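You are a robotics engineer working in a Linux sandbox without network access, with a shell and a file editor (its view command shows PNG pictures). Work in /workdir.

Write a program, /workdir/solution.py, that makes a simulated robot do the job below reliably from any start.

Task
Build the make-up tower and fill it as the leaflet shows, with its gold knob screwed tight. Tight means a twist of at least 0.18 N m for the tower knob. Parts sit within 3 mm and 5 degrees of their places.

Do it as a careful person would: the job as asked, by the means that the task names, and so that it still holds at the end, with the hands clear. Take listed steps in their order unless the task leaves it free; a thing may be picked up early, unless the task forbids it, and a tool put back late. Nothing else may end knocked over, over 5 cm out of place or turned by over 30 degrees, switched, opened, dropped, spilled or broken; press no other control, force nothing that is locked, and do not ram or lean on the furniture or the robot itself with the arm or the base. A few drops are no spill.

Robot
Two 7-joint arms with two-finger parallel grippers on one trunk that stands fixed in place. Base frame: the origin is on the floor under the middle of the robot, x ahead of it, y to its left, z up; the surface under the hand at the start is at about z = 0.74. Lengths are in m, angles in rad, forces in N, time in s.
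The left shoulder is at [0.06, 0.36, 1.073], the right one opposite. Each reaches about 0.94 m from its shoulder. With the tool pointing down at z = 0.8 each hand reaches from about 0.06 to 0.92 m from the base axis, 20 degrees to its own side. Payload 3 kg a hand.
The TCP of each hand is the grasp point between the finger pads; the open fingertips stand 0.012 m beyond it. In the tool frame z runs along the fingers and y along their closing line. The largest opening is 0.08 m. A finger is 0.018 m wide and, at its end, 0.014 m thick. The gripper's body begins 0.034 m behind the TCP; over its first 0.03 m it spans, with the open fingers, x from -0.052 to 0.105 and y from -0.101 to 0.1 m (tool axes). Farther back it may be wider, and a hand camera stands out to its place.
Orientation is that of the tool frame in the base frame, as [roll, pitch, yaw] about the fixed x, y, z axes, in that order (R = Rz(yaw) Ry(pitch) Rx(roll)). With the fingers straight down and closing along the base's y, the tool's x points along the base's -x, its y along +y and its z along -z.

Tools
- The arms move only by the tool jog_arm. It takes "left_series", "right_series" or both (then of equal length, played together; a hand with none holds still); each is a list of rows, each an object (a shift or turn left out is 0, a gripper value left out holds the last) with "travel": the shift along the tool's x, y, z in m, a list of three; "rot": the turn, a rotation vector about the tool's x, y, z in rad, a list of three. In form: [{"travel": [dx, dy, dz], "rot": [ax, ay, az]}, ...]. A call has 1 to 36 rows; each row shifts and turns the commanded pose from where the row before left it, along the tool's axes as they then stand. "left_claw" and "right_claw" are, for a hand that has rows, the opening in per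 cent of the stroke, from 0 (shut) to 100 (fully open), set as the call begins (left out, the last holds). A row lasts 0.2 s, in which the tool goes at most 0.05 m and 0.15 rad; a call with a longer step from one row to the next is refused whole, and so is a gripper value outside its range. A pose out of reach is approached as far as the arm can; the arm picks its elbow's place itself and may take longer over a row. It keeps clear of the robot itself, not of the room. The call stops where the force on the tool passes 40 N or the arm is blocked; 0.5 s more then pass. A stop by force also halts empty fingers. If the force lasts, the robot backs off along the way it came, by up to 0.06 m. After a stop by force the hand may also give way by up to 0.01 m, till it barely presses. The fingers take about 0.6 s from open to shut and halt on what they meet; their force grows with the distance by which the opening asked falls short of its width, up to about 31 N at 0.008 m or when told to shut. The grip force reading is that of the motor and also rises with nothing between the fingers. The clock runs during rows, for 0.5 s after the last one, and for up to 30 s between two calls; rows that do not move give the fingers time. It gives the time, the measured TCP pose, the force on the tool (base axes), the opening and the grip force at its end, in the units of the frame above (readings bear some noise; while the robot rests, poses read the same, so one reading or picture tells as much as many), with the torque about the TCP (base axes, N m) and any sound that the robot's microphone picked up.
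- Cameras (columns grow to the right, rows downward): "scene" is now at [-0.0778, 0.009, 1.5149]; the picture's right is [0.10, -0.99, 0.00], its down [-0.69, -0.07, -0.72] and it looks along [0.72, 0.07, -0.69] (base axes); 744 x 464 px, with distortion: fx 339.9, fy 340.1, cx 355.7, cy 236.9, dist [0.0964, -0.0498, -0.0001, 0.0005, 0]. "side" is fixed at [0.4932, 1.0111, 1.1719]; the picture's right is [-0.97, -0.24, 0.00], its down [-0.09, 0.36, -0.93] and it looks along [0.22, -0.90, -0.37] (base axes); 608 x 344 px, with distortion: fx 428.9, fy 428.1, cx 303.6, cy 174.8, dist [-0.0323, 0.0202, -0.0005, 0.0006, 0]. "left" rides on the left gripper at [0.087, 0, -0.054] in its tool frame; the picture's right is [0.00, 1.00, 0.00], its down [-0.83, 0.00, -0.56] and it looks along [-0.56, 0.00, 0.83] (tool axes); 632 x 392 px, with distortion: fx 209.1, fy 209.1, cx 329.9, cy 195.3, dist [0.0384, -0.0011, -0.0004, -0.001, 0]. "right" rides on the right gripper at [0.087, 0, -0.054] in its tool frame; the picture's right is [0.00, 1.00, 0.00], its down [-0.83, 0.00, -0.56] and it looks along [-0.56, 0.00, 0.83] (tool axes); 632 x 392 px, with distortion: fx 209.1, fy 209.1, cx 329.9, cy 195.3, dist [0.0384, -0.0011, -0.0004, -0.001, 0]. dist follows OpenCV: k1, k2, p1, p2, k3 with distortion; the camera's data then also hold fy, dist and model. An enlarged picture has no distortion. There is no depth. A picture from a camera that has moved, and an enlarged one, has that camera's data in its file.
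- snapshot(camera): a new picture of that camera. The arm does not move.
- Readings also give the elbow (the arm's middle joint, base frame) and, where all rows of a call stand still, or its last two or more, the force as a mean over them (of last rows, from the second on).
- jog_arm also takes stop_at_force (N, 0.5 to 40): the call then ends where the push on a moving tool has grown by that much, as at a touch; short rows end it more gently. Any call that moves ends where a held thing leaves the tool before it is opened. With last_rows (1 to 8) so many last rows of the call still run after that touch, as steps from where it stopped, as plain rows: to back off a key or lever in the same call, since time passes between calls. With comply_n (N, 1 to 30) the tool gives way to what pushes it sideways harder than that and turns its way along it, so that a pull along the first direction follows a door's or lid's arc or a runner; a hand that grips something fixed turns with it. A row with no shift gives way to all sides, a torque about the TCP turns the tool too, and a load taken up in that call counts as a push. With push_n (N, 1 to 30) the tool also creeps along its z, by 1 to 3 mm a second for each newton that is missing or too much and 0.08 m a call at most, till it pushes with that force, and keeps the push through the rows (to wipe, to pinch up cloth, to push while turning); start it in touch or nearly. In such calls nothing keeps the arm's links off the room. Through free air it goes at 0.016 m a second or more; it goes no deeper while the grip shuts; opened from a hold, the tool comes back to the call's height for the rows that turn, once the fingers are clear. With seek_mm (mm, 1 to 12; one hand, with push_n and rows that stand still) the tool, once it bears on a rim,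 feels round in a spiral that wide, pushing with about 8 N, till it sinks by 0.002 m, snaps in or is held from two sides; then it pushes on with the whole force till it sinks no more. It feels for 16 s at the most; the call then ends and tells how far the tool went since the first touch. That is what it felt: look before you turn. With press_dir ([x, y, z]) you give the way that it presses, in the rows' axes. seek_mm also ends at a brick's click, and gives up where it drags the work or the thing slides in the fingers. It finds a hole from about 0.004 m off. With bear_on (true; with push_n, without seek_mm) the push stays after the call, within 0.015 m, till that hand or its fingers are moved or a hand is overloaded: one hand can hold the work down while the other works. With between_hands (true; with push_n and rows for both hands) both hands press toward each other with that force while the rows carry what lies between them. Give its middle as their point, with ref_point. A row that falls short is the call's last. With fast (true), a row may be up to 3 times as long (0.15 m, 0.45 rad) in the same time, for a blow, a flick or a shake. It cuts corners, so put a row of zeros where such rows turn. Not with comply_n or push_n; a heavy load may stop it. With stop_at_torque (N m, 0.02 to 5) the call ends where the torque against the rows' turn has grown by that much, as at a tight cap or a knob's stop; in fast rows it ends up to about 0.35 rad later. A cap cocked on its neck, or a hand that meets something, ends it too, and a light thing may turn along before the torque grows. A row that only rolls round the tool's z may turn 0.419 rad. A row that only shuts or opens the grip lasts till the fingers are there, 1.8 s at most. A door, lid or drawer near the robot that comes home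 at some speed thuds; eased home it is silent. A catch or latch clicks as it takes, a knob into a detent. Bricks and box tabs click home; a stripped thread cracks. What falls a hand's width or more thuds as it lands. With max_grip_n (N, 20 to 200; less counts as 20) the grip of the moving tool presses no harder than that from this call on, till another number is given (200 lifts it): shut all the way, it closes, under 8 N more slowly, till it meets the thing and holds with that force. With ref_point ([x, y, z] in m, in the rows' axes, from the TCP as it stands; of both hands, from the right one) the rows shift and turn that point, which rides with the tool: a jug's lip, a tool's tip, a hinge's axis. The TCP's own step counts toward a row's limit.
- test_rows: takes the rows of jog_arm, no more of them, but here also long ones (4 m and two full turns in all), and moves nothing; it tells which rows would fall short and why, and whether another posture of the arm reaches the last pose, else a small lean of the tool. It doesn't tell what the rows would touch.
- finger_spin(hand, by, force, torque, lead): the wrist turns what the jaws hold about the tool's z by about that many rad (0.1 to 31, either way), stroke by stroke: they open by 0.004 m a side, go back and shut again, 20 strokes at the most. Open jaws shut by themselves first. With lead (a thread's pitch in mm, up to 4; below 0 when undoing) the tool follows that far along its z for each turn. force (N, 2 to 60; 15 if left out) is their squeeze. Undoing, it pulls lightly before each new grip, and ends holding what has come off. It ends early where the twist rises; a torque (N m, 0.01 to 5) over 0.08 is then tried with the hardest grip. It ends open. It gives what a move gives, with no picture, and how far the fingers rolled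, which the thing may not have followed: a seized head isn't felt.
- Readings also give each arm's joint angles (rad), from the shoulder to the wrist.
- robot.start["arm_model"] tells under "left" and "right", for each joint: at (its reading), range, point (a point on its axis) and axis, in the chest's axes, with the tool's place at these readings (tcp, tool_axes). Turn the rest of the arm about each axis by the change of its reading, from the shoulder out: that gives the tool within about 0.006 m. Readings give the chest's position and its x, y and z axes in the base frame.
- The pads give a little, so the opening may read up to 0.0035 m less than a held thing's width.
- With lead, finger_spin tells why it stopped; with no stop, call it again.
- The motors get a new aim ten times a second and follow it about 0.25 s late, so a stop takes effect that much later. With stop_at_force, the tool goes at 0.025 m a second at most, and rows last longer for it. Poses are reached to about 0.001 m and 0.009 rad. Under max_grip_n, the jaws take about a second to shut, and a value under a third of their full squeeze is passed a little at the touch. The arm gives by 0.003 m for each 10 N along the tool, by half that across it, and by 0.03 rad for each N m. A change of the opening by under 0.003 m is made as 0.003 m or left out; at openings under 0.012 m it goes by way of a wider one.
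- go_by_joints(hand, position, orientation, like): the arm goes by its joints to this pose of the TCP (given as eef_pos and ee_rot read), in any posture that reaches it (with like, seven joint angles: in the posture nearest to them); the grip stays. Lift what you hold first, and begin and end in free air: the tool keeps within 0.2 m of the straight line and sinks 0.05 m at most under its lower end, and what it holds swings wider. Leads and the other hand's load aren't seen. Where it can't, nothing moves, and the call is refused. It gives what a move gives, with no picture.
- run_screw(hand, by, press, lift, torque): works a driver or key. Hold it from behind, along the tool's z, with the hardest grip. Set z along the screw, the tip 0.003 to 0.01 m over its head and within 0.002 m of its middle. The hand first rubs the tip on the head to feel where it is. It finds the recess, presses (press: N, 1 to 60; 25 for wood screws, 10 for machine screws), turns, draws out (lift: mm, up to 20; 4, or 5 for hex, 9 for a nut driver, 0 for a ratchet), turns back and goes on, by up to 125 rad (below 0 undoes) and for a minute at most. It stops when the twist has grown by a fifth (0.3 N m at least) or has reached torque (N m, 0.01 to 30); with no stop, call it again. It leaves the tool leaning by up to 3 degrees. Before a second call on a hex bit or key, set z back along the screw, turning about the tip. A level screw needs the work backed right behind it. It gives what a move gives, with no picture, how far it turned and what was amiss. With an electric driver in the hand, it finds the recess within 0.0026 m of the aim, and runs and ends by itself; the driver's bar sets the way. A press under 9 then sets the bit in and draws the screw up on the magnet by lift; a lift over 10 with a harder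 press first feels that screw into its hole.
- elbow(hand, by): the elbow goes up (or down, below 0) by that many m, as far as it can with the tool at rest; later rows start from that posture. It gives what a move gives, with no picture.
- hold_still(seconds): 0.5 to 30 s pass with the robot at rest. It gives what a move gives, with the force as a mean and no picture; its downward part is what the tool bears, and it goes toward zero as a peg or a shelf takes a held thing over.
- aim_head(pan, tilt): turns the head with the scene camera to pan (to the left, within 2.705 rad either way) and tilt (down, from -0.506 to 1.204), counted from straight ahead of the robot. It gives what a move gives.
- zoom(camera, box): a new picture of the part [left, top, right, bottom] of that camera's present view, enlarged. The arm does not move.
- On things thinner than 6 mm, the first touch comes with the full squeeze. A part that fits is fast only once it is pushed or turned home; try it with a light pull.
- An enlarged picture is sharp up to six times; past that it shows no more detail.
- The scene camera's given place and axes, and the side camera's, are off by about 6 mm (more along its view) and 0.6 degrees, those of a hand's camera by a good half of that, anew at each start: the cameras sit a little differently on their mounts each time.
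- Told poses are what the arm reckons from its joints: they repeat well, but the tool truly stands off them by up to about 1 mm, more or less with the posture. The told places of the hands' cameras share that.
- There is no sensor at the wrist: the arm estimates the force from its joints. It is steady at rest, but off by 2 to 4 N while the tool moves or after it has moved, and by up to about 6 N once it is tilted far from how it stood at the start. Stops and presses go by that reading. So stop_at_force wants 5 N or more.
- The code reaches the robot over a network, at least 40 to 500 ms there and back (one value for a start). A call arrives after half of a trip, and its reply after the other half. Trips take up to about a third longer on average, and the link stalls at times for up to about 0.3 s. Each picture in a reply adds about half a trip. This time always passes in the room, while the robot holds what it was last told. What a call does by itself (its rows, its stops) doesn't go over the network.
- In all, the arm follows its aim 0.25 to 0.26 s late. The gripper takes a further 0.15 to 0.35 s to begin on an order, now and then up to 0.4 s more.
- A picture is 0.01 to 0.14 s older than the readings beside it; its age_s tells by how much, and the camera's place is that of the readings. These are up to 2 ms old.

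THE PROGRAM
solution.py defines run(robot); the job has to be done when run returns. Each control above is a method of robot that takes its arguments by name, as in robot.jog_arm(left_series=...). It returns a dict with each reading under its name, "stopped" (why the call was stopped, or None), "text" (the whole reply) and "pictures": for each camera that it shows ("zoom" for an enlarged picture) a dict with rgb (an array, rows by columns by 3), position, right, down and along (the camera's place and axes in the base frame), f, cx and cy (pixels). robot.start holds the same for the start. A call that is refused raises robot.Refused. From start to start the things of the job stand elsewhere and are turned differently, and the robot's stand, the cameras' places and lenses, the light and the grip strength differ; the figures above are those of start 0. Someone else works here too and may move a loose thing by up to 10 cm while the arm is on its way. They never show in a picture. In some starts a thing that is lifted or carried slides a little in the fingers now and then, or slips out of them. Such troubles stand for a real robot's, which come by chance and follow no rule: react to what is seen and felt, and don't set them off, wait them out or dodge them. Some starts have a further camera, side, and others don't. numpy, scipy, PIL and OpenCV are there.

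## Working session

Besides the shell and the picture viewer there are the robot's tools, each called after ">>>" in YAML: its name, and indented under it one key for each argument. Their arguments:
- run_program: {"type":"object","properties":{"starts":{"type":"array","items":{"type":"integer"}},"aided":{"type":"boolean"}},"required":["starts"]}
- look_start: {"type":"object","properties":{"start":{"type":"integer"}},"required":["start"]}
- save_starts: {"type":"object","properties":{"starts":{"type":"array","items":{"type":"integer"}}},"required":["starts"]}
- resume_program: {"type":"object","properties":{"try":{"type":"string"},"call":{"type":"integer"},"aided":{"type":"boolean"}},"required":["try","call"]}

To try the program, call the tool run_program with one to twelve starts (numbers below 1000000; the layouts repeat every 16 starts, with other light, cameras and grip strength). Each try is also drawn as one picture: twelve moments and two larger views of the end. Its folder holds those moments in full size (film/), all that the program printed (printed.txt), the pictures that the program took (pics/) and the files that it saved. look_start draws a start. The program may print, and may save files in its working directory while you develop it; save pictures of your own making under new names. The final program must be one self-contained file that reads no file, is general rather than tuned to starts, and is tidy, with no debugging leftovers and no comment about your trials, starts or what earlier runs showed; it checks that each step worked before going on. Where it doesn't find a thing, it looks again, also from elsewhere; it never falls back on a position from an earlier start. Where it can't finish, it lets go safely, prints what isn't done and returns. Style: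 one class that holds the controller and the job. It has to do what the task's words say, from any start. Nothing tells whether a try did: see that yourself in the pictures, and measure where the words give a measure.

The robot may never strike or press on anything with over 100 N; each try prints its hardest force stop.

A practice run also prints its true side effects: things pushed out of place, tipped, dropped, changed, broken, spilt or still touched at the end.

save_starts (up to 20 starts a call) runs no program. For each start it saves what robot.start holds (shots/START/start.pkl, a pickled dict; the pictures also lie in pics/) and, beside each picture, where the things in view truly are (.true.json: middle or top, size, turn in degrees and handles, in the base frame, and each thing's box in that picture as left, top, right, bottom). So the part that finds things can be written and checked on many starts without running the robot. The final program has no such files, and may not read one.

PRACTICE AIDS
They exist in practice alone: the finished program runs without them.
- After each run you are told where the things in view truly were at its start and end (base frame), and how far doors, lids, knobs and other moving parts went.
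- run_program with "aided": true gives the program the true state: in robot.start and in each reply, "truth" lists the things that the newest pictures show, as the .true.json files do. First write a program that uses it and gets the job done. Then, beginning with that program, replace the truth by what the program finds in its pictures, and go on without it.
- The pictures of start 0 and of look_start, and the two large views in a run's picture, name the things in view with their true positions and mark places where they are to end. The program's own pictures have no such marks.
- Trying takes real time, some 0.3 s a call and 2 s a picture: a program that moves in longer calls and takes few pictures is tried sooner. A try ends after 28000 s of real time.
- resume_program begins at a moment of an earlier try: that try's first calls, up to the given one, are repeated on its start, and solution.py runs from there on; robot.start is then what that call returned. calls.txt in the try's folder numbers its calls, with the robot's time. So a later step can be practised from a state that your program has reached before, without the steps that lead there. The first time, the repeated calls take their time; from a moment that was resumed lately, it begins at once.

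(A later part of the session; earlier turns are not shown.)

View /workdir/pics/t23.png

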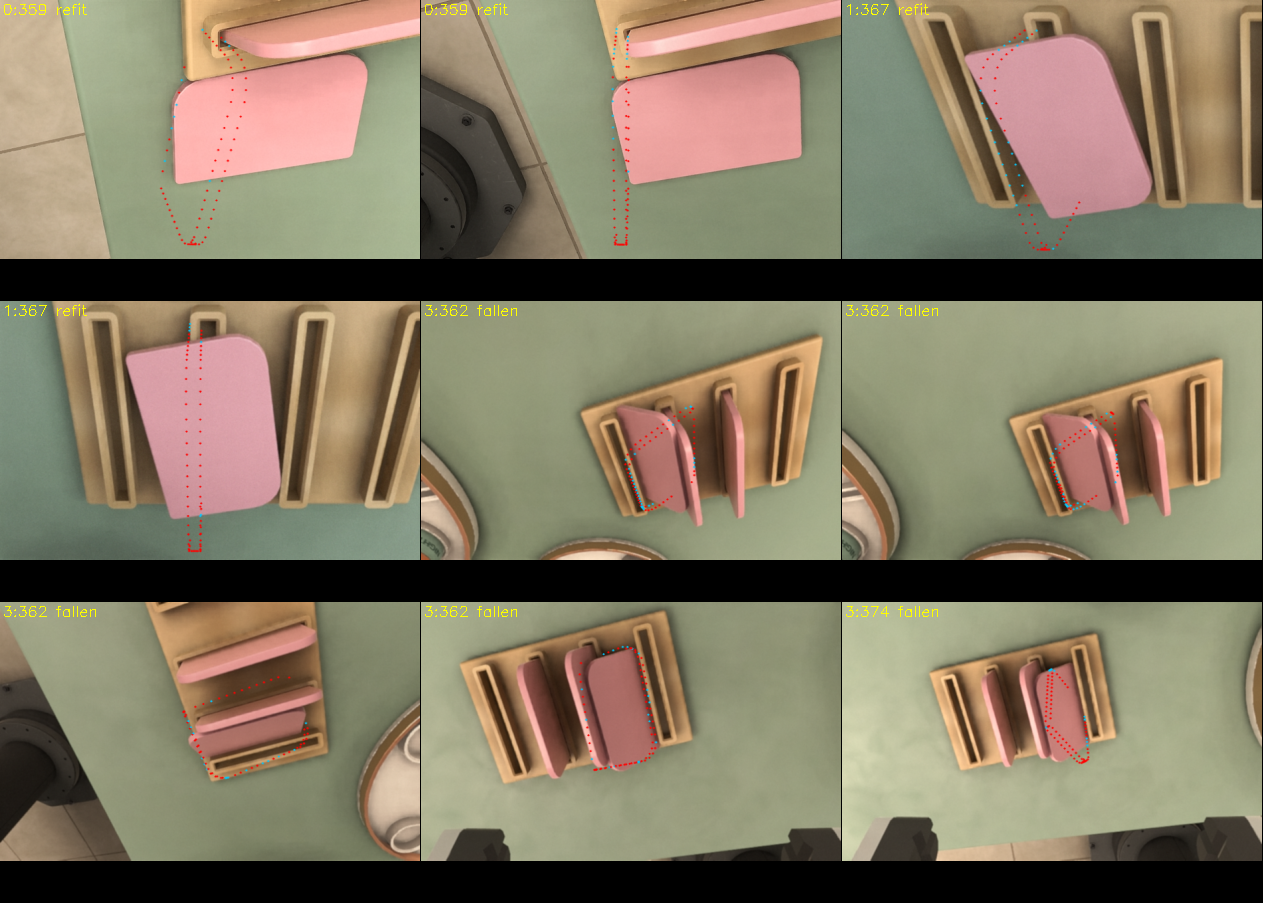

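```bash
cd /workdir && ls && ls src dev bak runs | head -150 && wc -l src/*.py && cat build.py
```

```text
bak
build.py
dev
mont.py
pics
runs
shots
solution.py
src
start0
bak:
src_016
src_017b

dev:
base_fit.pkl
data.py
devlog.py
dg.py
drops.py
e1.py
e2.py
e3.py
e4.py
e5.py
e6.py
e7.py
e8.py
eng.py
explib.py
g0.py
g1.py
g2.py
g3.py
g4.py
lib.py
mounts.pkl
off.py
rl.py
sub.py
t1.py
t10.py
t11.py
t12.py
t13.py
t14.py
t15.py
t16.py
t17.py
t18.py
t19.py
t2.py
t20.py
t21.py
t22.py
t23.py
t3.py
t3b.py
t4.py
t5.py
t6.py
t7.py
t8.py
t9.py
vm.py
world0.pkl
world1.pkl
world10.pkl
world11.pkl
world12.pkl
world13.pkl
world14.pkl
world15.pkl
world2.pkl
world3.pkl
world4.pkl
world5.pkl
world6.pkl
world7.pkl
world8.pkl
world9.pkl

runs:
002_start0
003_start0
004_start0
005_start0
006_start15
007_start16
007_start17
007_start18
007_start19
008_start20
008_start21
008_start22
008_start23
008_start24
008_start25
008_start26
008_start27
008_start28
008_start29
008_start30
008_start31
009_start29
010_start4
010_start9
011_start20
011_start36
011_start4
012_start4
012_start9
013_start9
014_start0
014_start1
014_start2
014_start3
014_start5
014_start8
015_start0
015_start1
015_start2
015_start3
015_start5
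015_start8
016_start3
016_start5
016_start6
016_start7
017_start32
017_start33
017_start34
017_start35
017_start37
017_start38
017_start39
017_start40
017_start41
017_start42
017_start43
017_start44
018_start34
019_start39
020_start34
020_start38
020_start39
020_start44
021_start0
021_start1
021_start2
021_start3

src:
a_shapes.py
b_vision.py
c_room.py
d_job.py
   314 src/a_shapes.py
   473 src/b_vision.py
   371 src/c_room.py
   765 src/d_job.py
  1923 total
import sys,re
parts=[open(f'/workdir/src/{f}.py').read() for f in ('a_shapes','b_vision','c_room','d_job')]
s=''.join(parts)
if 'final' in sys.argv: s=''.join(l for l in s.splitlines(True) if not l.rstrip().endswith('#DEV'))
else:
    s+=open('/workdir/dev/devlog.py').read()
    for a in sys.argv[1:]: s+=(open(a).read() if a.endswith('.py') else a)+'\n'
compile(s,'solution.py','exec'); open('/workdir/solution.py','w').write(s); print(len(s.splitlines()),'lines')
```

```bash
cd /workdir && cat src/a_shapes.py
```

```text
"""Builds the make-up tower of the leaflet and fills it.

Every part has a model made of drums and slabs. The hand cameras find the parts by matching the
models' colours and then fit their edges; the same models tell where a hand has room. Lengths are
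in mm throughout and are turned into metres only at the robot's controls.
"""
from itertools import product
from types import SimpleNamespace

import cv2
import numpy as np
from scipy.spatial import cKDTree
from scipy.spatial.transform import Rotation

QUARTER = np.pi / 2
TURN = 2 * np.pi
UP = np.array([0.0, 0.0, 1.0])
TABLE_Z = 740.0


class Record(SimpleNamespace):
    """A bundle of named values that equals only itself."""
    __eq__, __ne__, __hash__ = object.__eq__, object.__ne__, object.__hash__


# ------------------------------------------------------------------ poses (4 x 4 matrices)

def pose_of(position=(0, 0, 0), rotation=None):
    pose = np.eye(4)
    pose[:3, 3] = position
    if rotation is not None:
        pose[:3, :3] = rotation
    return pose


def rotation_of(vector):
    return cv2.Rodrigues(np.asarray(vector, float))[0]


def vector_of(rotation):
    return Rotation.from_matrix(rotation).as_rotvec()


def about_z(angle):
    return rotation_of([0, 0, angle])


def shifted(pose, by):
    return pose_of(pose[:3, 3] + by, pose[:3, :3])


def inverse(pose):
    return np.linalg.inv(pose)


def apply(pose, points):
    return points @ pose[:3, :3].T + pose[:3, 3]


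def distance(pose, other):
    return np.linalg.norm(pose[:3, 3] - other[:3, 3])


def angle_between(pose, other):
    return np.linalg.norm(vector_of(pose[:3, :3].T @ other[:3, :3]))


def heading(pose):
    """The turn of a pose about the vertical, read from its y axis."""
    return np.arctan2(-pose[0, 1], pose[1, 1])


def lean(pose):
    """How far a part's own z axis is from the vertical."""
    return np.arccos(np.clip(pose[2, 2], -1, 1))


def wrap(angle, period=TURN):
    return (angle + period / 2) % period - period / 2


def polar(radius, angle):
    return np.stack([radius * np.cos(angle), radius * np.sin(angle)], -1)


def cell_centres(low, high, step):
    count = max(1, int(round((high - low) / step)))
    return low + (high - low) * (np.arange(count) + 0.5) / count


def lattice(*axes):
    return np.stack(np.meshgrid(*axes, indexing='ij'), -1).reshape(-1, len(axes))


# ------------------------------------------------------------------ models of the parts

# Each paint's range in brightness, redness and yellowness, as logarithms relative to the table.
PAINTS = {
    'table': ((-0.60, 0.30), (-0.03, 0.03), (-0.03, 0.03)),
    'white': ((-0.60, 0.80), (0.11, 0.22), (-0.12, -0.03)),
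    'copper': ((-0.65, 0.35), (0.25, 0.52), (0.05, 0.27)),
    'mint': ((-0.80, 0.10), (-0.16, -0.05), (-0.03, 0.04)),
    'brown': ((-1.00, -0.20), (0.30, 0.70), (0.06, 0.32)),
    'black': ((-2.50, -0.85), (0.00, 0.25), (-0.20, 0.10)),
    'gold': ((-0.90, 0.40), (0.15, 0.45), (0.30, 1.20)),
    'pink': ((-0.70, 0.45), (0.25, 0.68), (-0.20, -0.08)),
    'wood': ((-0.80, 0.30), (0.22, 0.38), (0.10, 0.30)),
}
PAINT_INDEX = {name: i for i, name in enumerate(PAINTS)}


def drum(radius, z0, z1, paint, at=(0, 0), hole=0.0, taper=None, outline=False):
    """An upright cylinder, tube or cone; with outline its two contour lines count as edges."""
    return Record(round=True, radius=radius, top_radius=radius if taper is None else taper, z0=z0, z1=z1,
                  at=np.array(at, float), hole=hole, paint=paint, outline=outline)


def slab(xs, ys, zs, paint, turn=0.0):
    low, high = np.array([xs, ys, zs], float).T
    return Record(round=False, low=low, high=high, axes=about_z(turn), paint=paint, outline=False)


def circle(radius, z, at=(0, 0), sign=0):
    """Edge samples as rows of point, tangent and sign (1: brighter inside, -1: darker inside)."""
    count = int(np.clip(radius * 1.5, 28, 72))
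    angles = cell_centres(0, TURN, TURN / count)
    one = np.ones((count, 1))
    return np.hstack([polar(radius, angles) + at, z * one, polar(1, angles + QUARTER), 0 * one, sign * one])


def line(start, end, turn=0.0, sign=0, count=5):
    start, end = about_z(turn) @ start, about_z(turn) @ end
    points = start + (end - start) * np.linspace(0.15, 0.85, count)[:, None]
    tangent = (end - start) / np.linalg.norm(end - start)
    return np.hstack([points, np.tile([*tangent, sign], (count, 1))])


def rectangle(x0, x1, half, z, turn=0.0, sign=0, counts=(5, 5)):
    corners = [(x0, -half, z), (x1, -half, z), (x1, half, z), (x0, half, z)]
    return np.vstack([line(corners[i], corners[(i + 1) % 4], turn, sign, counts[i % 2]) for i in range(4)])


def peg_edges(z0, z1):
    uprights = [line((7.75, 7.75, z0), (7.75, 7.75, z1), k * QUARTER) for k in range(4)]
    return [rectangle(-8, 8, 8, z0), rectangle(-8, 8, 8, z1), *uprights]


def rounded_corner(side, y):
    a = np.linspace(0.2, 1.37, 5)
    return np.c_[side * (23.2 + 11.8 * np.cos(a)), 0 * a + y, 33.6 + 11.8 * np.sin(a),
                 -side * np.sin(a), 0 * a, np.cos(a), 0 * a]


def surface(solid, step):
    """Samples of a solid's outside as rows of point, normal and area."""
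    faces = []
    if solid.round:
        around = cell_centres(0, TURN, min(step / solid.radius, TURN / 12))
        angle, z = lattice(around, cell_centres(solid.z0, solid.z1, step)).T
        slope = (solid.top_radius - solid.radius) / (solid.z1 - solid.z0)
        radius, slant = solid.radius + slope * (z - solid.z0), np.hypot(1, slope)
        area = TURN * radius * slant * (solid.z1 - solid.z0) / len(z)
        faces.append(np.c_[polar(radius, angle) + solid.at, z, polar(1 / slant, angle), 0 * z - slope / slant, area])
        for outer, level, facing in ((solid.top_radius, solid.z1, 1), (solid.radius, solid.z0, -1)):
            radii = cell_centres(solid.hole, outer, step)
            for radius in radii:
                angle = cell_centres(0, TURN, min(step / radius, TURN / 6))
                area = TURN * radius * (outer - solid.hole) / len(radii) / len(angle)
                faces.append(np.c_[polar(radius, angle) + solid.at, np.tile([level, 0, 0, facing, area], (len(angle), 1))])
        return np.vstack(faces)
    size = solid.high - solid.low
    for axis in range(3):
        for level, facing in ((solid.low[axis], -1), (solid.high[axis], 1)):
            points = lattice(*[[level] if k == axis else cell_centres(solid.low[k], solid.high[k], step) for k in range(3)])
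            rest = [*(facing * solid.axes[:, axis]), size.prod() / size[axis] / len(points)]
            faces.append(np.c_[points @ solid.axes.T, np.tile(rest, (len(points), 1))])
    return np.vstack(faces)


def corners(solid):
    """Points whose convex hull is the solid."""
    if not solid.round:
        return lattice(*zip(solid.low, solid.high)) @ solid.axes.T
    angles = cell_centres(0, TURN, TURN / 24)
    return np.vstack([np.c_[polar(radius, angles) + solid.at, np.full(24, z)]
                      for radius, z in ((solid.radius, solid.z0), (solid.top_radius, solid.z1))])


def blocked(solids, points, eye, skin=0.15):
    """Which of the points the solids hide from the eye; all are in the solids' own frame."""
    rays = eye - points
    rays[np.abs(rays) < 1e-9] = 1e-9
    hidden = np.zeros(len(points), bool)
    for solid in solids:
        if solid.round:
            ends = (np.array([[solid.z0 + skin], [solid.z1 - skin]]) - points[:, 2]) / rays[:, 2]
            first, last = np.maximum(ends.min(0), 0), np.minimum(ends.max(0), 1)
            slope = (solid.top_radius - solid.radius) / (solid.z1 - solid.z0)
            wall, widening = solid.radius - skin + slope * (points[:, 2] - solid.z0), slope * rays[:, 2]
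            offset = points[:, :2] - solid.at
            a, b, c = (rays[:, :2] ** 2).sum(1), (offset * rays[:, :2]).sum(1), (offset ** 2).sum(1)
            nearest = np.clip((wall * widening - b) / (a - widening ** 2 + 1e-12), first, last)
            along = np.array([first, last, nearest])
            squared = (a * along + 2 * b) * along + c
            hit = (last > first) & (squared < (wall + widening * along) ** 2).any(0)
            hidden |= hit & (squared.max(0) > (solid.hole + skin) ** 2) if solid.hole else hit
        else:
            bounds = np.array([[solid.low + skin], [solid.high - skin]])
            ends = (bounds - points @ solid.axes) / (rays @ solid.axes + 1e-12)
            hidden |= np.maximum(ends.min(0).max(1), 0) < np.minimum(ends.max(0).min(1), 1)
    return hidden


def model(solids, edges, period=0.0, step=5.0, shoulders=()):
    """A part's model. period is the turn after which it looks the same again (0: any turn);
    shoulders are a plate's rounded corners as x, z and radius."""
    skin = [np.c_[rows, np.full(len(rows), PAINT_INDEX[solid.paint])]
            for solid in solids for rows in [surface(solid, step)]]
    hull = np.vstack([corners(solid) for solid in solids])
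    return Record(solids=solids, edges=np.vstack(edges), skin=np.vstack(skin), hull=hull, period=period, shoulders=shoulders,
                  paints=sorted({PAINT_INDEX[solid.paint] for solid in solids}),
                  radius=np.linalg.norm(hull[:, :2], axis=1).max(), height=hull[:, 2].max(),
                  centre=UP * np.average(np.vstack(skin)[:, 2], weights=np.vstack(skin)[:, 6]))


AXES = [k * QUARTER for k in range(4)]
RINGS = [polar(66.0, angle + QUARTER / 2) for angle in AXES]
CUPS = [polar(34.6, angle) for angle in AXES]
RACK_PLACES = [np.array([0, y, 8]) for y in (-52.5, -17.5, 17.5, 52.5)]

MODELS = {
    'base': model(
        [drum(109.8, 0, 12, 'white'), drum(109.8, 11, 26, 'copper', hole=104), slab((-8, 8), (-8, 8), (12, 32.3), 'white'),
         *[drum(24.7, 12, 18.3, 'white', at, hole=22) for at in RINGS],
         *[slab((27.3, 104), (-5.6, 5.6), (12, 21), 'white', turn) for turn in AXES]],
        [circle(109.8, 26), circle(103.6, 12, sign=1), rectangle(-8, 8, 8, 32.3, sign=1),
         *[circle(radius, z, at, sign) for at in RINGS for radius, z, sign in ((24.7, 18.9, 1), (21.75, 17.8, -1))],
         *[rectangle(27.3, 105, 5.6, 22.2, turn, 1, (12, 2)) for turn in AXES],
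         *[rectangle(30.3, 101.7, 2.4, 21, turn, -1, (12, 1)) for turn in AXES]],
        QUARTER, 18),
    'pot': model(
        [drum(21, 0, 28, 'mint', outline=True), drum(21.5, 28, 38.5, 'copper', outline=True),
         drum(21.5, 38.5, 40, 'copper', taper=20)],
        [circle(21, 1.5), circle(21.5, 28), circle(21.5, 38.5), circle(20, 40)], step=7),
    'divider': model(
        [slab((-35, 35), (-1.95, 1.95), (0, 35), 'pink'), slab((-23.2, 23.2), (-1.95, 1.95), (35, 45.4), 'pink')],
        [rows for y in (-1.95, 1.95) for rows in (
            line((-30, y, 45.4), (30, y, 45.4), count=12), line((-40, y, 0), (40, y, 0), count=12),
            line((-35, y, -4), (-35, y, 39), count=9), line((35, y, -4), (35, y, 39), count=9),
            rounded_corner(-1, y), rounded_corner(1, y))] + [line((x, -1.5, 0), (x, 1.5, 0)) for x in (-35, 35)],
        np.pi, 8, [(-23.2, 33.6, 11.8), (23.2, 33.6, 11.8)]),
    'rack': model(
        [slab((-45, 45), (-70, 70), (0, 8), 'wood'),
         *[slab((-39.5, 39.5), (y - 5.8, y + 5.8), (8, 17.5), 'wood') for _, y, _ in RACK_PLACES]],
        [rectangle(-44.9, 44.9, 69.9, 7.9, counts=(12, 18))], np.pi, 14),
    'column': model(
        [drum(16, 0, 70, 'copper', outline=True), slab((-7.9, 7.9), (-7.9, 7.9), (70, 86.5), 'white')],
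        [circle(16, 0.3), circle(16, 70), *peg_edges(70, 86.5)], QUARTER, 7),
    'large tier': model(
        [drum(87.9, 0, 6, 'white'), drum(87.7, 5, 15.3, 'copper', hole=83.4), drum(16, 6, 62, 'copper', outline=True),
         slab((-7.9, 7.9), (-7.9, 7.9), (62, 89.5), 'white'), drum(4, 89.5, 102.5, 'white', outline=True),
         *[drum(16.7, 6, 15.2, 'white', at, hole=14.7) for at in RINGS]],
        [circle(87.7, 15.3), circle(83.4, 6, sign=1), circle(87.9, 0.2), circle(16, 6), circle(16, 62), *peg_edges(62, 89.5),
         *[circle(radius, z, at, sign) for at in RINGS for radius, z, sign in ((16.7, 15.2, 1), (14, 14.2, -1))]],
        QUARTER, 14),
    'bottle': model(
        [drum(13.5, 0, 11, 'brown', outline=True), drum(13.5, 11, 28, 'white', outline=True), drum(13.5, 28, 32, 'brown'),
         drum(13.5, 32, 38, 'brown', taper=8), drum(8, 38, 52, 'white', outline=True), drum(8, 52, 54, 'white', taper=6)],
        [circle(13.5, 1), circle(13.5, 11), circle(13.5, 28), circle(13.5, 32), circle(8, 38), circle(8, 52), circle(6, 54)]),
    'small tier': model(
        [drum(49, 0, 5, 'white'), drum(15, 5, 30, 'copper', outline=True),
         *[drum(13, 5, 15.6, 'copper', at, hole=10.5) for at in CUPS]],
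        [circle(49, 5, sign=1), circle(15, 5), circle(15, 30), rectangle(-8.35, 8.35, 8.35, 30, sign=-1),
         *[circle(radius, z, at) for at in CUPS for radius, z in ((13, 15.6), (13, 5), (10.5, 5), (10.5, 14.9))]],
        QUARTER, 8),
    'knob': model(
        [drum(14.7, 0, 17.5, 'gold', outline=True), drum(14.7, 17.5, 22, 'gold', taper=11)],
        [circle(14.7, 1.4), circle(11, 22)]),
    'lipstick': model(
        [drum(9.8, 0, 25, 'black', outline=True), drum(10, 25, 28.7, 'gold'), drum(10, 28.7, 66, 'black', outline=True),
         drum(10, 66, 68, 'black', taper=8)],
        [circle(9.8, 0.5), circle(10, 25), circle(10, 28.7), circle(10, 66), circle(8, 68)]),
}


def placed(solid, pose):
    """A solid after a shift and a turn about the vertical."""
    if solid.round:
        *at, z = apply(pose, np.r_[solid.at, 0])
        return drum(solid.radius, solid.z0 + z, solid.z1 + z, solid.paint, at, solid.hole, solid.top_radius, solid.outline)
    turn = heading(pose) + heading(solid.axes)
    by = pose[:3, 3] @ about_z(turn)
    return slab(*zip(solid.low + by, solid.high + by), solid.paint, turn)


def assembly(parts, period=TURN):
    """One model of several upright parts, each given as its model and its pose."""
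    solids = [placed(solid, pose) for shape, pose in parts for solid in shape.solids]
    edges = [np.c_[apply(pose, shape.edges[:, :3]), shape.edges[:, 3:6] @ pose[:3, :3].T, shape.edges[:, 6]] for shape, pose in parts]
    return model(solids, edges, period, 14)


def loaded_rack(places):
    """The model of the rack with dividers in these of its places."""
    dividers = [(MODELS['divider'], pose_of(place)) for place in places]
    return assembly([(MODELS['rack'], np.eye(4)), *dividers], TURN if len(places) % len(RACK_PLACES) else np.pi)


def hand_solids(gap):
    """What of a hand its own camera sees, in the tool frame."""
    half = gap / 2
    fingers = [slab((-width, width), sorted((side * (half + inner), side * (half + outer))), zs, 'black')
               for side in (-1, 1) for width, inner, outer, zs in ((9.5, -0.3, 15, (-9, 10.5)), (11.5, 1, 28, (-40, -5)))]
    return [*fingers, slab((-34, 34), (-104, 104), (-100, -33), 'white')]
```

```bash
cd /workdir && cat src/b_vision.py
```

```text
# ------------------------------------------------------------------ pictures

def make_view(picture, hand):
    """A picture of a hand's camera, with the tool's pose and opening at that moment."""
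    return Record(hand=hand, tool=hand.tool, gap=hand.gap, paints=None,
                  image=cv2.GaussianBlur(picture['rgb'].astype(np.float32), (0, 0), 0.8),
                  focal=picture['f'], centre=np.array([picture['cx'], picture['cy']]) - 0.5)


def camera_of(view):
    return view.tool @ view.hand.mount


def project(view, points):
    """Pixels and depths of points; those behind the camera land far outside the picture."""
    seen = apply(inverse(camera_of(view)), points)
    depth = np.maximum(seen[..., 2], 1e-3)
    return seen[..., :2] / depth[..., None] * view.focal + view.centre, depth


def inside(view, pixels, border=0):
    rows, columns = view.image.shape[:2]
    return ((pixels >= border) & (pixels <= [columns - 1 - border, rows - 1 - border])).all(-1)


def lookup(view, table, pixels, layers=Ellipsis):
    """The entries of a per-pixel table at the pixels, which are kept within the picture."""
    rows, columns = view.image.shape[:2]
    index = np.clip(pixels + 0.5, 0, [columns - 1, rows - 1]).astype(int)
    return table[index[..., 1], index[..., 0], layers]


def paints_of(view):
    """For each pixel and paint: 1 where the colour is that paint's, down to -1 where it is not."""
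    if view.paints is None:
        red, green, blue = np.moveaxis(np.log((view.image + 6) / (view.hand.table_colour + 6)), -1, 0)
        features = (red + green + blue) / 3, red - green, green - blue
        layers = []
        for ranges in PAINTS.values():
            miss = sum((np.clip(value, *span) - value) ** 2 / scale ** 2
                       for value, span, scale in zip(features, ranges, (0.2, 0.05, 0.05)))
            layers.append(2 * np.exp(-miss) - 1)
        view.paints = np.stack(layers, -1).astype(np.float32)
    return view.paints


def silhouette(view, bodies, grow=0.0):
    """A mask of the pixels that the bodies (solids with a pose) cover, grown by so many mm."""
    mask = np.zeros(view.image.shape[:2], np.uint8)
    for solids, pose in bodies:
        for solid in solids:
            pixels, depth = project(view, apply(pose, corners(solid)))
            if depth.min() > 5:
                hull = cv2.convexHull(np.round(pixels).astype(np.int32))
                cv2.fillConvexPoly(mask, hull, 1)
                cv2.polylines(mask, [hull], True, 1, 1 + int(2 * grow * view.focal / depth.mean()))
    return mask.astype(bool)


def own_hand(view):
    return hand_solids(view.gap), view.tool


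def body_of(thing):
    return thing.model.solids, thing.pose


def unhidden(view, points, bodies):
    """Which points none of the bodies hides from the view."""
    seen, eye = np.ones(len(points), bool), camera_of(view)[:3, 3]
    for solids, pose in bodies:
        back = inverse(pose)
        seen[seen] = ~blocked(solids, apply(back, points[seen]), apply(back, eye))
    return seen


def visible(view, points, bodies):
    """Which points lie in the picture and are hidden neither by the bodies nor by the hand."""
    seen = inside(view, project(view, points)[0], 4)
    seen[seen] = unhidden(view, points[seen], [own_hand(view), *bodies])
    return seen


def in_front(view, shape, pose, others):
    """The bodies of those other things that may hide some of a part from this view."""
    eye = camera_of(view)[:3, 3]

    def cone(model_, pose_):
        ray = apply(pose_, UP * model_.height / 2) - eye
        length = np.linalg.norm(ray)
        return ray / length, np.arcsin(min(1, np.hypot(model_.radius, model_.height / 2) / length))

    ray, spread = cone(shape, pose)
    cones = [cone(other.model, other.pose) for other in others]
    return [body_of(other) for other, (other_ray, other_spread) in zip(others, cones)
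            if np.arccos(np.clip(ray @ other_ray, -1, 1)) < spread + other_spread]


# ------------------------------------------------------------------ fitting a model's edges

def grazing_points(centre, radius, eye):
    """Where the eye's rays touch a circle."""
    toward = eye - centre
    spread = np.arccos(min(1, radius / max(np.hypot(*toward), 1e-6)))
    return centre + polar(radius, np.arctan2(toward[1], toward[0]) + np.array([-spread, spread]))


def edge_samples(view, shape, pose, others):
    """The points, tangents and signs of a part's edges that the view shows."""
    eye = apply(inverse(pose), camera_of(view)[:3, 3])
    rows = [shape.edges]
    for solid in shape.solids:
        if solid.outline:
            rows += [line((x, y, solid.z0), (x, y, solid.z1), count=3 + int((solid.z1 - solid.z0) / 5))
                     for x, y in grazing_points(solid.at, solid.radius, eye[:2])]
    for *centre, radius in shape.shoulders:
        rows += [line((x, -1.5, z), (x, 1.5, z)) for x, z in grazing_points(np.array(centre), radius, eye[::2])]
    rows = np.vstack(rows)
    points = apply(pose, rows[:, :3])
    seen = visible(view, points, [(shape.solids, pose), *in_front(view, shape, pose, others)])
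    return points[seen], rows[seen, 3:6] @ pose[:3, :3].T, rows[seen, 6]


def edges_in_picture(view, points, tangents):
    """The pixels of edge samples, their normals in the picture and the pixels to a millimetre there."""
    pixels, depth = project(view, points)
    along = project(view, points + 0.1 * tangents)[0] - pixels
    normals = along[:, ::-1] * [1, -1] / (np.linalg.norm(along, axis=1, keepdims=True) + 1e-9)
    return pixels, normals, view.focal / np.median(depth)


def edge_slopes(view, pixels, normals, signs, reach):
    """The picture's slope along each sample's normal, in half pixels out to reach on both sides."""
    steps = np.arange(-round(reach) - 1.5, round(reach) + 1.51, 0.5)
    across = normals[:, None] * steps[None, :, None]
    profile = 0
    for aside in (-1.5, 0, 1.5):
        at = ((pixels + aside * normals[:, ::-1] * [-1, 1])[:, None] + across).astype(np.float32)
        profile = profile + cv2.remap(view.image, at, None, cv2.INTER_CUBIC, borderMode=cv2.BORDER_REPLICATE) / 3
    change = profile[:, 2:] - profile[:, :-2]
    return steps[1:-1], np.linalg.norm(change, axis=2) * (change.sum(2) * signs[:, None] >= 0)


def common_shift(view, pixels, normals, signs, reach):
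    """The shift in the picture, up to reach pixels, that lays most of the samples onto edges."""
    steps, slope = edge_slopes(view, pixels, normals, signs, reach)
    spacing = max(1.0, reach / 12)
    merit = cv2.blur(np.sqrt(np.minimum(slope, 40)).astype(np.float32), (1 + 2 * int(spacing), 1))
    axis = np.arange(-int(reach / spacing), int(reach / spacing) + 1) * spacing
    shifts = lattice(axis, axis)
    shifts = shifts[np.linalg.norm(shifts, axis=1) <= reach]
    index = np.round(2 * (shifts @ normals.T - steps[0])).astype(int)
    return shifts[merit[np.arange(len(pixels)), index].sum(1).argmax()]


def nearest_edges(view, pixels, normals, signs, reach):
    """For each sample, the offset along its normal to the likeliest edge, and that edge's contrast."""
    steps, slope = edge_slopes(view, pixels, normals, signs, reach)
    before, middle, after, steps = slope[:, :-2], slope[:, 1:-1], slope[:, 2:], steps[1:-1]
    peaks = (middle >= after) & (middle > before) & (middle > 3)
    merit = peaks * np.sqrt(middle) * np.exp(-0.5 * (steps / (0.6 * reach)) ** 2)
    best = np.arange(len(pixels)), merit.argmax(1)
    bend = np.minimum(before[best] - 2 * middle[best] + after[best], -1e-6)
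    return steps[best[1]] + 0.25 * np.clip((before[best] - after[best]) / bend, -1, 1), middle[best] * peaks[best]


def edge_equations(view, points, tangents, signs, reach):
    """Matches edge samples within reach (mm). Gives how each match's offset (pixels) changes with a
    shift of its point, the offsets, their weights and whether each sample lies on an edge."""
    pixels, normals, scale = edges_in_picture(view, points, tangents)
    shift = common_shift(view, pixels, normals, signs, min(reach * scale, 90)) if reach > 2 else np.zeros(2)
    play = np.clip(min(reach, 2) * scale, 2, 20)
    own, contrast = nearest_edges(view, pixels + shift, normals, signs, play)
    offsets = own + normals @ shift
    in_camera = np.c_[normals * view.focal, -((pixels - view.centre) * normals).sum(1)] / project(view, points)[1][:, None]
    weights = 4 * np.minimum(contrast / 15, 1) / (1 + (own / (0.3 * play)) ** 2)
    on_edge = (contrast > 0) & (np.abs(offsets) < max(1.0, 0.35 * scale))
    return in_camera @ camera_of(view)[:3, :3].T, offsets, weights, on_edge


def twist_rows(gradients, points, pose):
    """How the offsets change with a shift and a turn of the points, in the axes of the pose."""
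    return np.hstack([gradients @ pose[:3, :3], np.cross(points - pose[:3, 3], gradients) @ pose[:3, :3]])


def twisted(pose, twist):
    return pose @ pose_of(twist[:3], rotation_of(twist[3:]))


def fit_edges(shape, pose, views, others, freedom, reaches=(3, 2, 1.2, 0.7, 0.5), frame=None):
    """Moves a model onto the edges in the views. freedom is the expected spread of the shift and the
    turn in the axes of frame (the base's, at the part). Gives the pose, the share of the visible
    edge samples that lie on edges, and their number."""
    frame = pose_of(pose[:3, 3]) if frame is None else frame
    relative, twist = inverse(frame) @ pose, np.zeros(6)
    stiffness = 1 / (np.array(freedom, float) + 1e-6) ** 2
    on_edge = []
    for reach in reaches:
        matrix, vector, on_edge = np.diag(stiffness), -stiffness * twist, []
        for view in views:
            points, tangents, signs = edge_samples(view, shape, pose, others)
            if len(points) > 3:
                gradients, offsets, weights, hits = edge_equations(view, points, tangents, signs, reach)
                rows = twist_rows(gradients, points, twisted(frame, twist))
                matrix, vector = matrix + rows.T @ (rows * weights[:, None]), vector + rows.T @ (weights * offsets)
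                on_edge += list(hits)
        twist = twist + np.linalg.solve(matrix, vector)
        pose = twisted(frame, twist) @ relative
    return Record(pose=pose, support=np.mean(on_edge) if on_edge else 0.0, count=len(on_edge))


def finger_edges(view):
    """The outline of the two dark pads, but for their gripping sides."""
    rows = []
    for side in (-1, 1):
        inner, outer = side * (view.gap / 2 + 1), side * (view.gap / 2 + 9.5)
        rows += [line((8.8, inner, 9.4), (8.8, outer - side, 9.4), sign=side, count=8),
                 line((8.8, outer, 9.4), (8.8, outer, -5.7), sign=side, count=12),
                 line((-8.8, outer - 2 * side, -5.55), (-8.8, inner, -5.55), sign=side, count=6)]
    rows = np.vstack(rows)
    return apply(view.tool, rows[:, :3]), rows[:, 3:6] @ view.tool[:3, :3].T, rows[:, 6]


def fit_mount(hand, finger_views, views, shape, pose, others, reaches):
    """Finds how a hand's camera sits on its mount, from the pads and from one part seen from several
    sides; the arm's own small error is left free for each side. Sets hand.mount and gives the
    part's pose and the least share of edge samples that lie on edges in a view."""
    spread = [5, 5, 5, 0.008, 0.008, 0.008, 10, 10, 2, 0.001, 0.001, 0.1] + [0.25] * 3 * len(views)
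    stiffness, state = 1 / np.array(spread) ** 2, np.zeros(len(spread))
    error = inverse(hand.told_mount) @ hand.mount
    state[:6] = *error[:3, 3], *vector_of(error[:3, :3])
    for reach in reaches:
        matrix, vector, support = np.diag(stiffness), -stiffness * state, []
        for i, view in enumerate([*views, *finger_views]):
            own = slice(12 + 3 * i, 15 + 3 * i)
            part = shifted(twisted(pose, state[6:12]), state[own]) if i < len(views) else None
            points, tangents, signs = finger_edges(view) if part is None else edge_samples(view, shape, part, others)
            if len(points) < 4:
                continue
            gradients, offsets, weights, hits = edge_equations(view, points, tangents, signs, reach)
            rows = np.zeros((len(points), len(state)))
            rows[:, :6] = -twist_rows(gradients, points, camera_of(view))
            if part is not None:
                rows[:, 6:12], rows[:, own] = twist_rows(gradients, points, part), gradients
            matrix, vector = matrix + rows.T @ (rows * weights[:, None]), vector + rows.T @ (weights * offsets)
            support.append(hits.mean())
        state = state + np.linalg.solve(matrix, vector)
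        hand.mount = twisted(hand.told_mount, state[:6])
    return Record(pose=twisted(pose, state[6:12]), support=min(support))


def rough_mount(hand, finger_views):
    """Shifts hand.mount so that it lays the pads' outlines best onto the views."""
    samples = [finger_edges(view) for view in finger_views]

    def merit(shift):
        hand.mount, total = hand.told_mount @ pose_of(shift), 0
        for view, (points, tangents, signs) in zip(finger_views, samples):
            pixels, normals, scale = edges_in_picture(view, points, tangents)
            total += np.sqrt(edge_slopes(view, pixels, normals, signs, scale)[1].max(1)).sum()
        return total

    sideways, along = np.arange(-10, 10.1, 2), np.arange(-18, 18.1, 3)
    hand.mount = hand.told_mount @ pose_of(max(lattice(sideways, sideways, along), key=merit))


# ------------------------------------------------------------------ finding parts by their colours

def table_colour(views):
    """The colour that most of the work area has in these views."""
    spots = lattice(np.arange(560, 950, 10.0), np.arange(-500, 500, 10.0), [TABLE_Z])
    colours = np.vstack([lookup(view, view.image, project(view, spots[visible(view, spots, [])])[0]) for view in views])
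    tints = np.diff(np.log(colours + 6), axis=1)
    common = np.median(tints, axis=0)
    for width in (0.08, 0.05, 0.03):
        alike = np.linalg.norm(tints - common, axis=1) < width
        common = tints[alike].mean(0)
    return colours[alike].mean(0)


def skin_samples(view, shape, pose, others=()):
    """The visible points of a part's surface, their paints and the area that each shows to the view."""
    points, normals = apply(pose, shape.skin[:, :3]), shape.skin[:, 3:6] @ pose[:3, :3].T
    rays = camera_of(view)[:3, 3] - points
    areas = shape.skin[:, 6] * (normals * rays).sum(1) / np.linalg.norm(rays, axis=1)
    seen = areas > 0.2 * shape.skin[:, 6]
    bodies = [(shape.solids, pose), *in_front(view, shape, pose, others)]
    seen[seen] = unhidden(view, (points + 0.3 * normals)[seen], bodies)
    return points[seen], shape.skin[seen, 7].astype(int), areas[seen]


def explained(view, things):
    """The pixels that the hand covers or that show one of the things in its own colours."""
    mask = silhouette(view, [own_hand(view)], 1)
    for thing in things:
        covered = silhouette(view, [body_of(thing)], 1.5)
        colours = paints_of(view)[covered]
        foreign = np.delete(colours, [PAINT_INDEX['table'], *thing.model.paints], axis=1).max(1)
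        mask[covered] |= foreign < np.maximum(0.3, colours[:, thing.model.paints].max(1) + 0.3)
    return mask


def colour_scores(shape, pose, shifts, views, masks):
    """How well a part's colours, and those of the table round it, match at each shift of the pose.
    Masked pixels tell nothing either way."""
    middle = shifts.mean(0)
    pose, shifts = shifted(pose, middle), shifts - middle
    outward = np.c_[polar(1, cell_centres(0, TURN, TURN / 20)), np.zeros(20)]
    hull = apply(pose, shape.hull)
    halo = hull[(hull @ outward.T).argmax(0)] + 7 * outward
    halo[:, 2] = TABLE_Z
    total, evidence = np.zeros(len(shifts)), np.full(len(shifts), 0.3)
    for view, mask in zip(views, masks):
        points, paints, areas = skin_samples(view, shape, pose)
        if not len(points):
            continue
        weights = areas / np.sqrt(np.bincount(paints, areas)[paints])
        weights /= weights.sum()
        ring = halo[unhidden(view, halo, [(shape.solids, pose)]) & (hull[:, 2].min() < TABLE_Z + 3)]
        points, paints = np.vstack([points, ring]), np.r_[paints, np.full(len(ring), PAINT_INDEX['table'])]
        weights = np.r_[weights, np.full(len(ring), 0.02)]
        pixels = project(view, points + shifts[:, None])[0]
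        telling = weights / weights.sum() * (inside(view, pixels) & ~lookup(view, mask, pixels))
        total += (telling * lookup(view, paints_of(view), pixels, paints)).sum(1)
        evidence += telling.sum(1)
    return total / evidence


def colour_votes(shape, points, views, masks):
    """How many of the views show one of a part's paints at each point, less those that show something else."""
    votes = np.zeros(len(points))
    for view, mask in zip(views, masks):
        pixels = project(view, points)[0]
        votes += lookup(view, paints_of(view)[..., shape.paints].max(-1), pixels) * (inside(view, pixels) & ~lookup(view, mask, pixels))
    return votes


def best_apart(points, scores, apart, most):
    """The indices of the points with the highest scores that lie well apart."""
    scores, best = np.array(scores, float), []
    while len(best) < most and np.isfinite(scores).any():
        best.append(scores.argmax())
        scores[np.linalg.norm(points - points[best[-1]], axis=1) < apart] = -np.inf
    return best


def likely_places(shape, stances, area, views, masks, most):
    """Poses where a standing part may be, the likeliest first. stances are its poses at the origin."""
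    step = 8.0 if shape.radius > 60 else 4.0
    spots = lattice(*[np.arange(low, high, step) for low, high in area], [0.0])
    seeds = spots[colour_votes(shape, spots + apply(stances[0], shape.centre), views, masks) > 0.3]
    blocks = np.unique(seeds // 100, axis=0, return_inverse=True)[1].ravel()
    poses, scores = [], []
    for stance, block in product(stances, np.unique(blocks)):
        shifts = seeds[blocks == block]
        for score, shift in zip(colour_scores(shape, stance, shifts, views, masks), shifts):
            if score > 0.05:
                poses.append(shifted(stance, shift))
                scores.append(score)
    return [poses[i] for i in best_apart(np.array([pose[:3, 3] for pose in poses]), scores, 16, most)]


def likely_spots(shape, points, views, masks, most):
    """Those of the points round which the views show the most of a part's paints."""
    votes = colour_votes(shape, points, views, masks)
    points, votes = points[votes > 1], votes[votes > 1]
    clusters = cKDTree(points).query_ball_point(points, 20) if len(points) else []
    scores = [(votes[cluster] ** 2).sum() for cluster in clusters]
    return [np.average(points[clusters[i]], 0, votes[clusters[i]] ** 2) for i in best_apart(points, scores, 60, most)]


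ON_TABLE = (6, 6, 0.2, 0.001, 0.001, 0.15)


def fit_turned(shape, pose, turns, views, others, reaches):
    """The best of the fits that begin at these turns of a standing part."""
    fits = [fit_edges(shape, pose @ pose_of(rotation=about_z(turn)), views, others, ON_TABLE, reaches) for turn in turns]
    return max(fits, key=lambda fit: fit.support)


def fit_any_turn(shape, pose, views, others):
    """Fits a part whose turn about the vertical is known roughly or not at all."""
    span, step = {0: 0, QUARTER: QUARTER}.get(shape.period, 0.4), min(0.3, 12 / shape.radius)
    pose = fit_turned(shape, pose, cell_centres(-span / 2, span / 2, step), views, others, (8, 2, 1.2)).pose
    if shape.period:
        pose = fit_turned(shape, pose, np.linspace(-step, step, 7) / 2, views, others, (2, 1.2)).pose
    return fit_edges(shape, pose, views, others, ON_TABLE)


def colour_score(shape, pose, views, masks):
    return colour_scores(shape, pose, np.zeros((1, 3)), views, masks)[0]


def colour_match(thing, views, others):
    """From 1, where the views show a thing's colours at its pose, over 0, where it is hidden, down to -1."""
    total, evidence = 0, 0.06 * thing.model.skin[:, 6].sum()
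    for view in views:
        points, paints, areas = skin_samples(view, thing.model, thing.pose, others)
        pixels = project(view, points)[0]
        areas = areas * (inside(view, pixels) & ~lookup(view, silhouette(view, [own_hand(view)], 2), pixels))
        total, evidence = total + areas @ lookup(view, paints_of(view), pixels, paints), evidence + areas.sum()
    return total / evidence


def attitudes_of(shape, step=0.4):
    """Rotations, about a step apart, that cover the ways in which a part can lie. Wide parts stay upright."""
    leans = np.linspace(0, np.pi, 1 + 2 * round(QUARTER / step))
    spins = cell_centres(0, shape.period, step if shape.period > QUARTER else QUARTER / 2)
    return [about_z(yaw) @ rotation_of([0, angle, 0]) @ about_z(spin) for angle in (leans if shape.radius < 40 else leans[:2])
            for yaw in cell_centres(0, TURN, step / max(np.sin(angle), 1e-6)) for spin in spins]


def fit_any_attitude(shape, spot, views, masks, others):
    """Fits a part that lies in any way near a spot: first its colours, ever more finely, then its edges."""
    def best_shift(centre, rotation, reach, count):
        pose = pose_of(centre - rotation @ shape.centre, rotation)
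        shifts = lattice(*[np.linspace(-reach, reach, count)] * 3)
        shifts[:, 2] = np.maximum(shifts[:, 2], TABLE_Z - apply(pose, shape.hull)[:, 2].min())
        scores = colour_scores(shape, pose, shifts, views, masks)
        return Record(score=scores.max(), centre=centre + shifts[scores.argmax()], rotation=rotation)

    guesses = sorted((best_shift(spot, rotation, 18, 7) for rotation in attitudes_of(shape)), key=lambda guess: -guess.score)
    fits = []
    for guess in guesses[:10]:
        for angle in (0.2, 0.1, 0.05):
            for axis in np.eye(3):
                guess = max((best_shift(guess.centre, rotation_of(turn * axis) @ guess.rotation, 20 * angle, 3)
                             for turn in (0, -angle, angle)), key=lambda option: option.score)
        frame = pose_of(guess.centre, guess.rotation)
        freedom = (4, 4, 4, 0.1, 0.1, 0.2 * (shape.period > 0))
        fits.append(fit_edges(shape, frame @ pose_of(-shape.centre), views, others, freedom, (3, 2, 2, 2, 1.2, 0.7, 0.5), frame))
        fits[-1].colour = colour_score(shape, fits[-1].pose, views, masks)
    return max(fits, key=lambda fit: fit.colour + fit.support)


def is_convincing(fit):
    return fit.colour > 0.1 and fit.support > 0.4 and fit.colour + fit.support > 0.9


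# ------------------------------------------------------------------ the table as a map

MAP_AREA = ((450, 1150), (-800, 850))
MAP_STEP = 5.0
MAP_SHAPE = tuple(int((high - low) / MAP_STEP) for low, high in MAP_AREA)
MAP_CELLS = lattice(*[cell_centres(low, high, MAP_STEP) for low, high in MAP_AREA], [TABLE_Z])


def strange_cells(view, things):
    """For each cell of the map: whether the view shows bare table there, and whether it shows
    something that is none of the things."""
    pixels = project(view, MAP_CELLS)[0]
    telling = inside(view, pixels, 2) & ~lookup(view, explained(view, things), pixels)
    bare = lookup(view, paints_of(view), pixels, PAINT_INDEX['table']) > -0.5
    return (telling & bare).reshape(MAP_SHAPE), (telling & ~bare).reshape(MAP_SHAPE)


def opened(cells, size):
    return cv2.morphologyEx(cells.astype(np.uint8), cv2.MORPH_OPEN, np.ones((size, size), np.uint8)).astype(bool)


def map_table(views, things):
    """Gives the cells that are table, and those of them on which something foreign stands."""
    bare, strange = np.any([strange_cells(view, things) for view in views], axis=0)
    _, labels, stats, _ = cv2.connectedComponentsWithStats(opened(bare, 3).astype(np.uint8))
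    largest = labels == 1 + stats[1:, cv2.CC_STAT_AREA].argmax()
    top = np.zeros(MAP_SHAPE, np.uint8)
    cv2.fillConvexPoly(top, cv2.convexHull(cv2.findNonZero(largest.astype(np.uint8))), 1)
    known = np.zeros(len(MAP_CELLS), bool)
    for thing in things:
        known |= np.linalg.norm((MAP_CELLS - apply(thing.pose, thing.model.centre))[:, :2], axis=1) < thing.model.radius + 20
    return top.astype(bool), opened(top.astype(bool) & strange & ~bare & ~known.reshape(MAP_SHAPE), 4)
```

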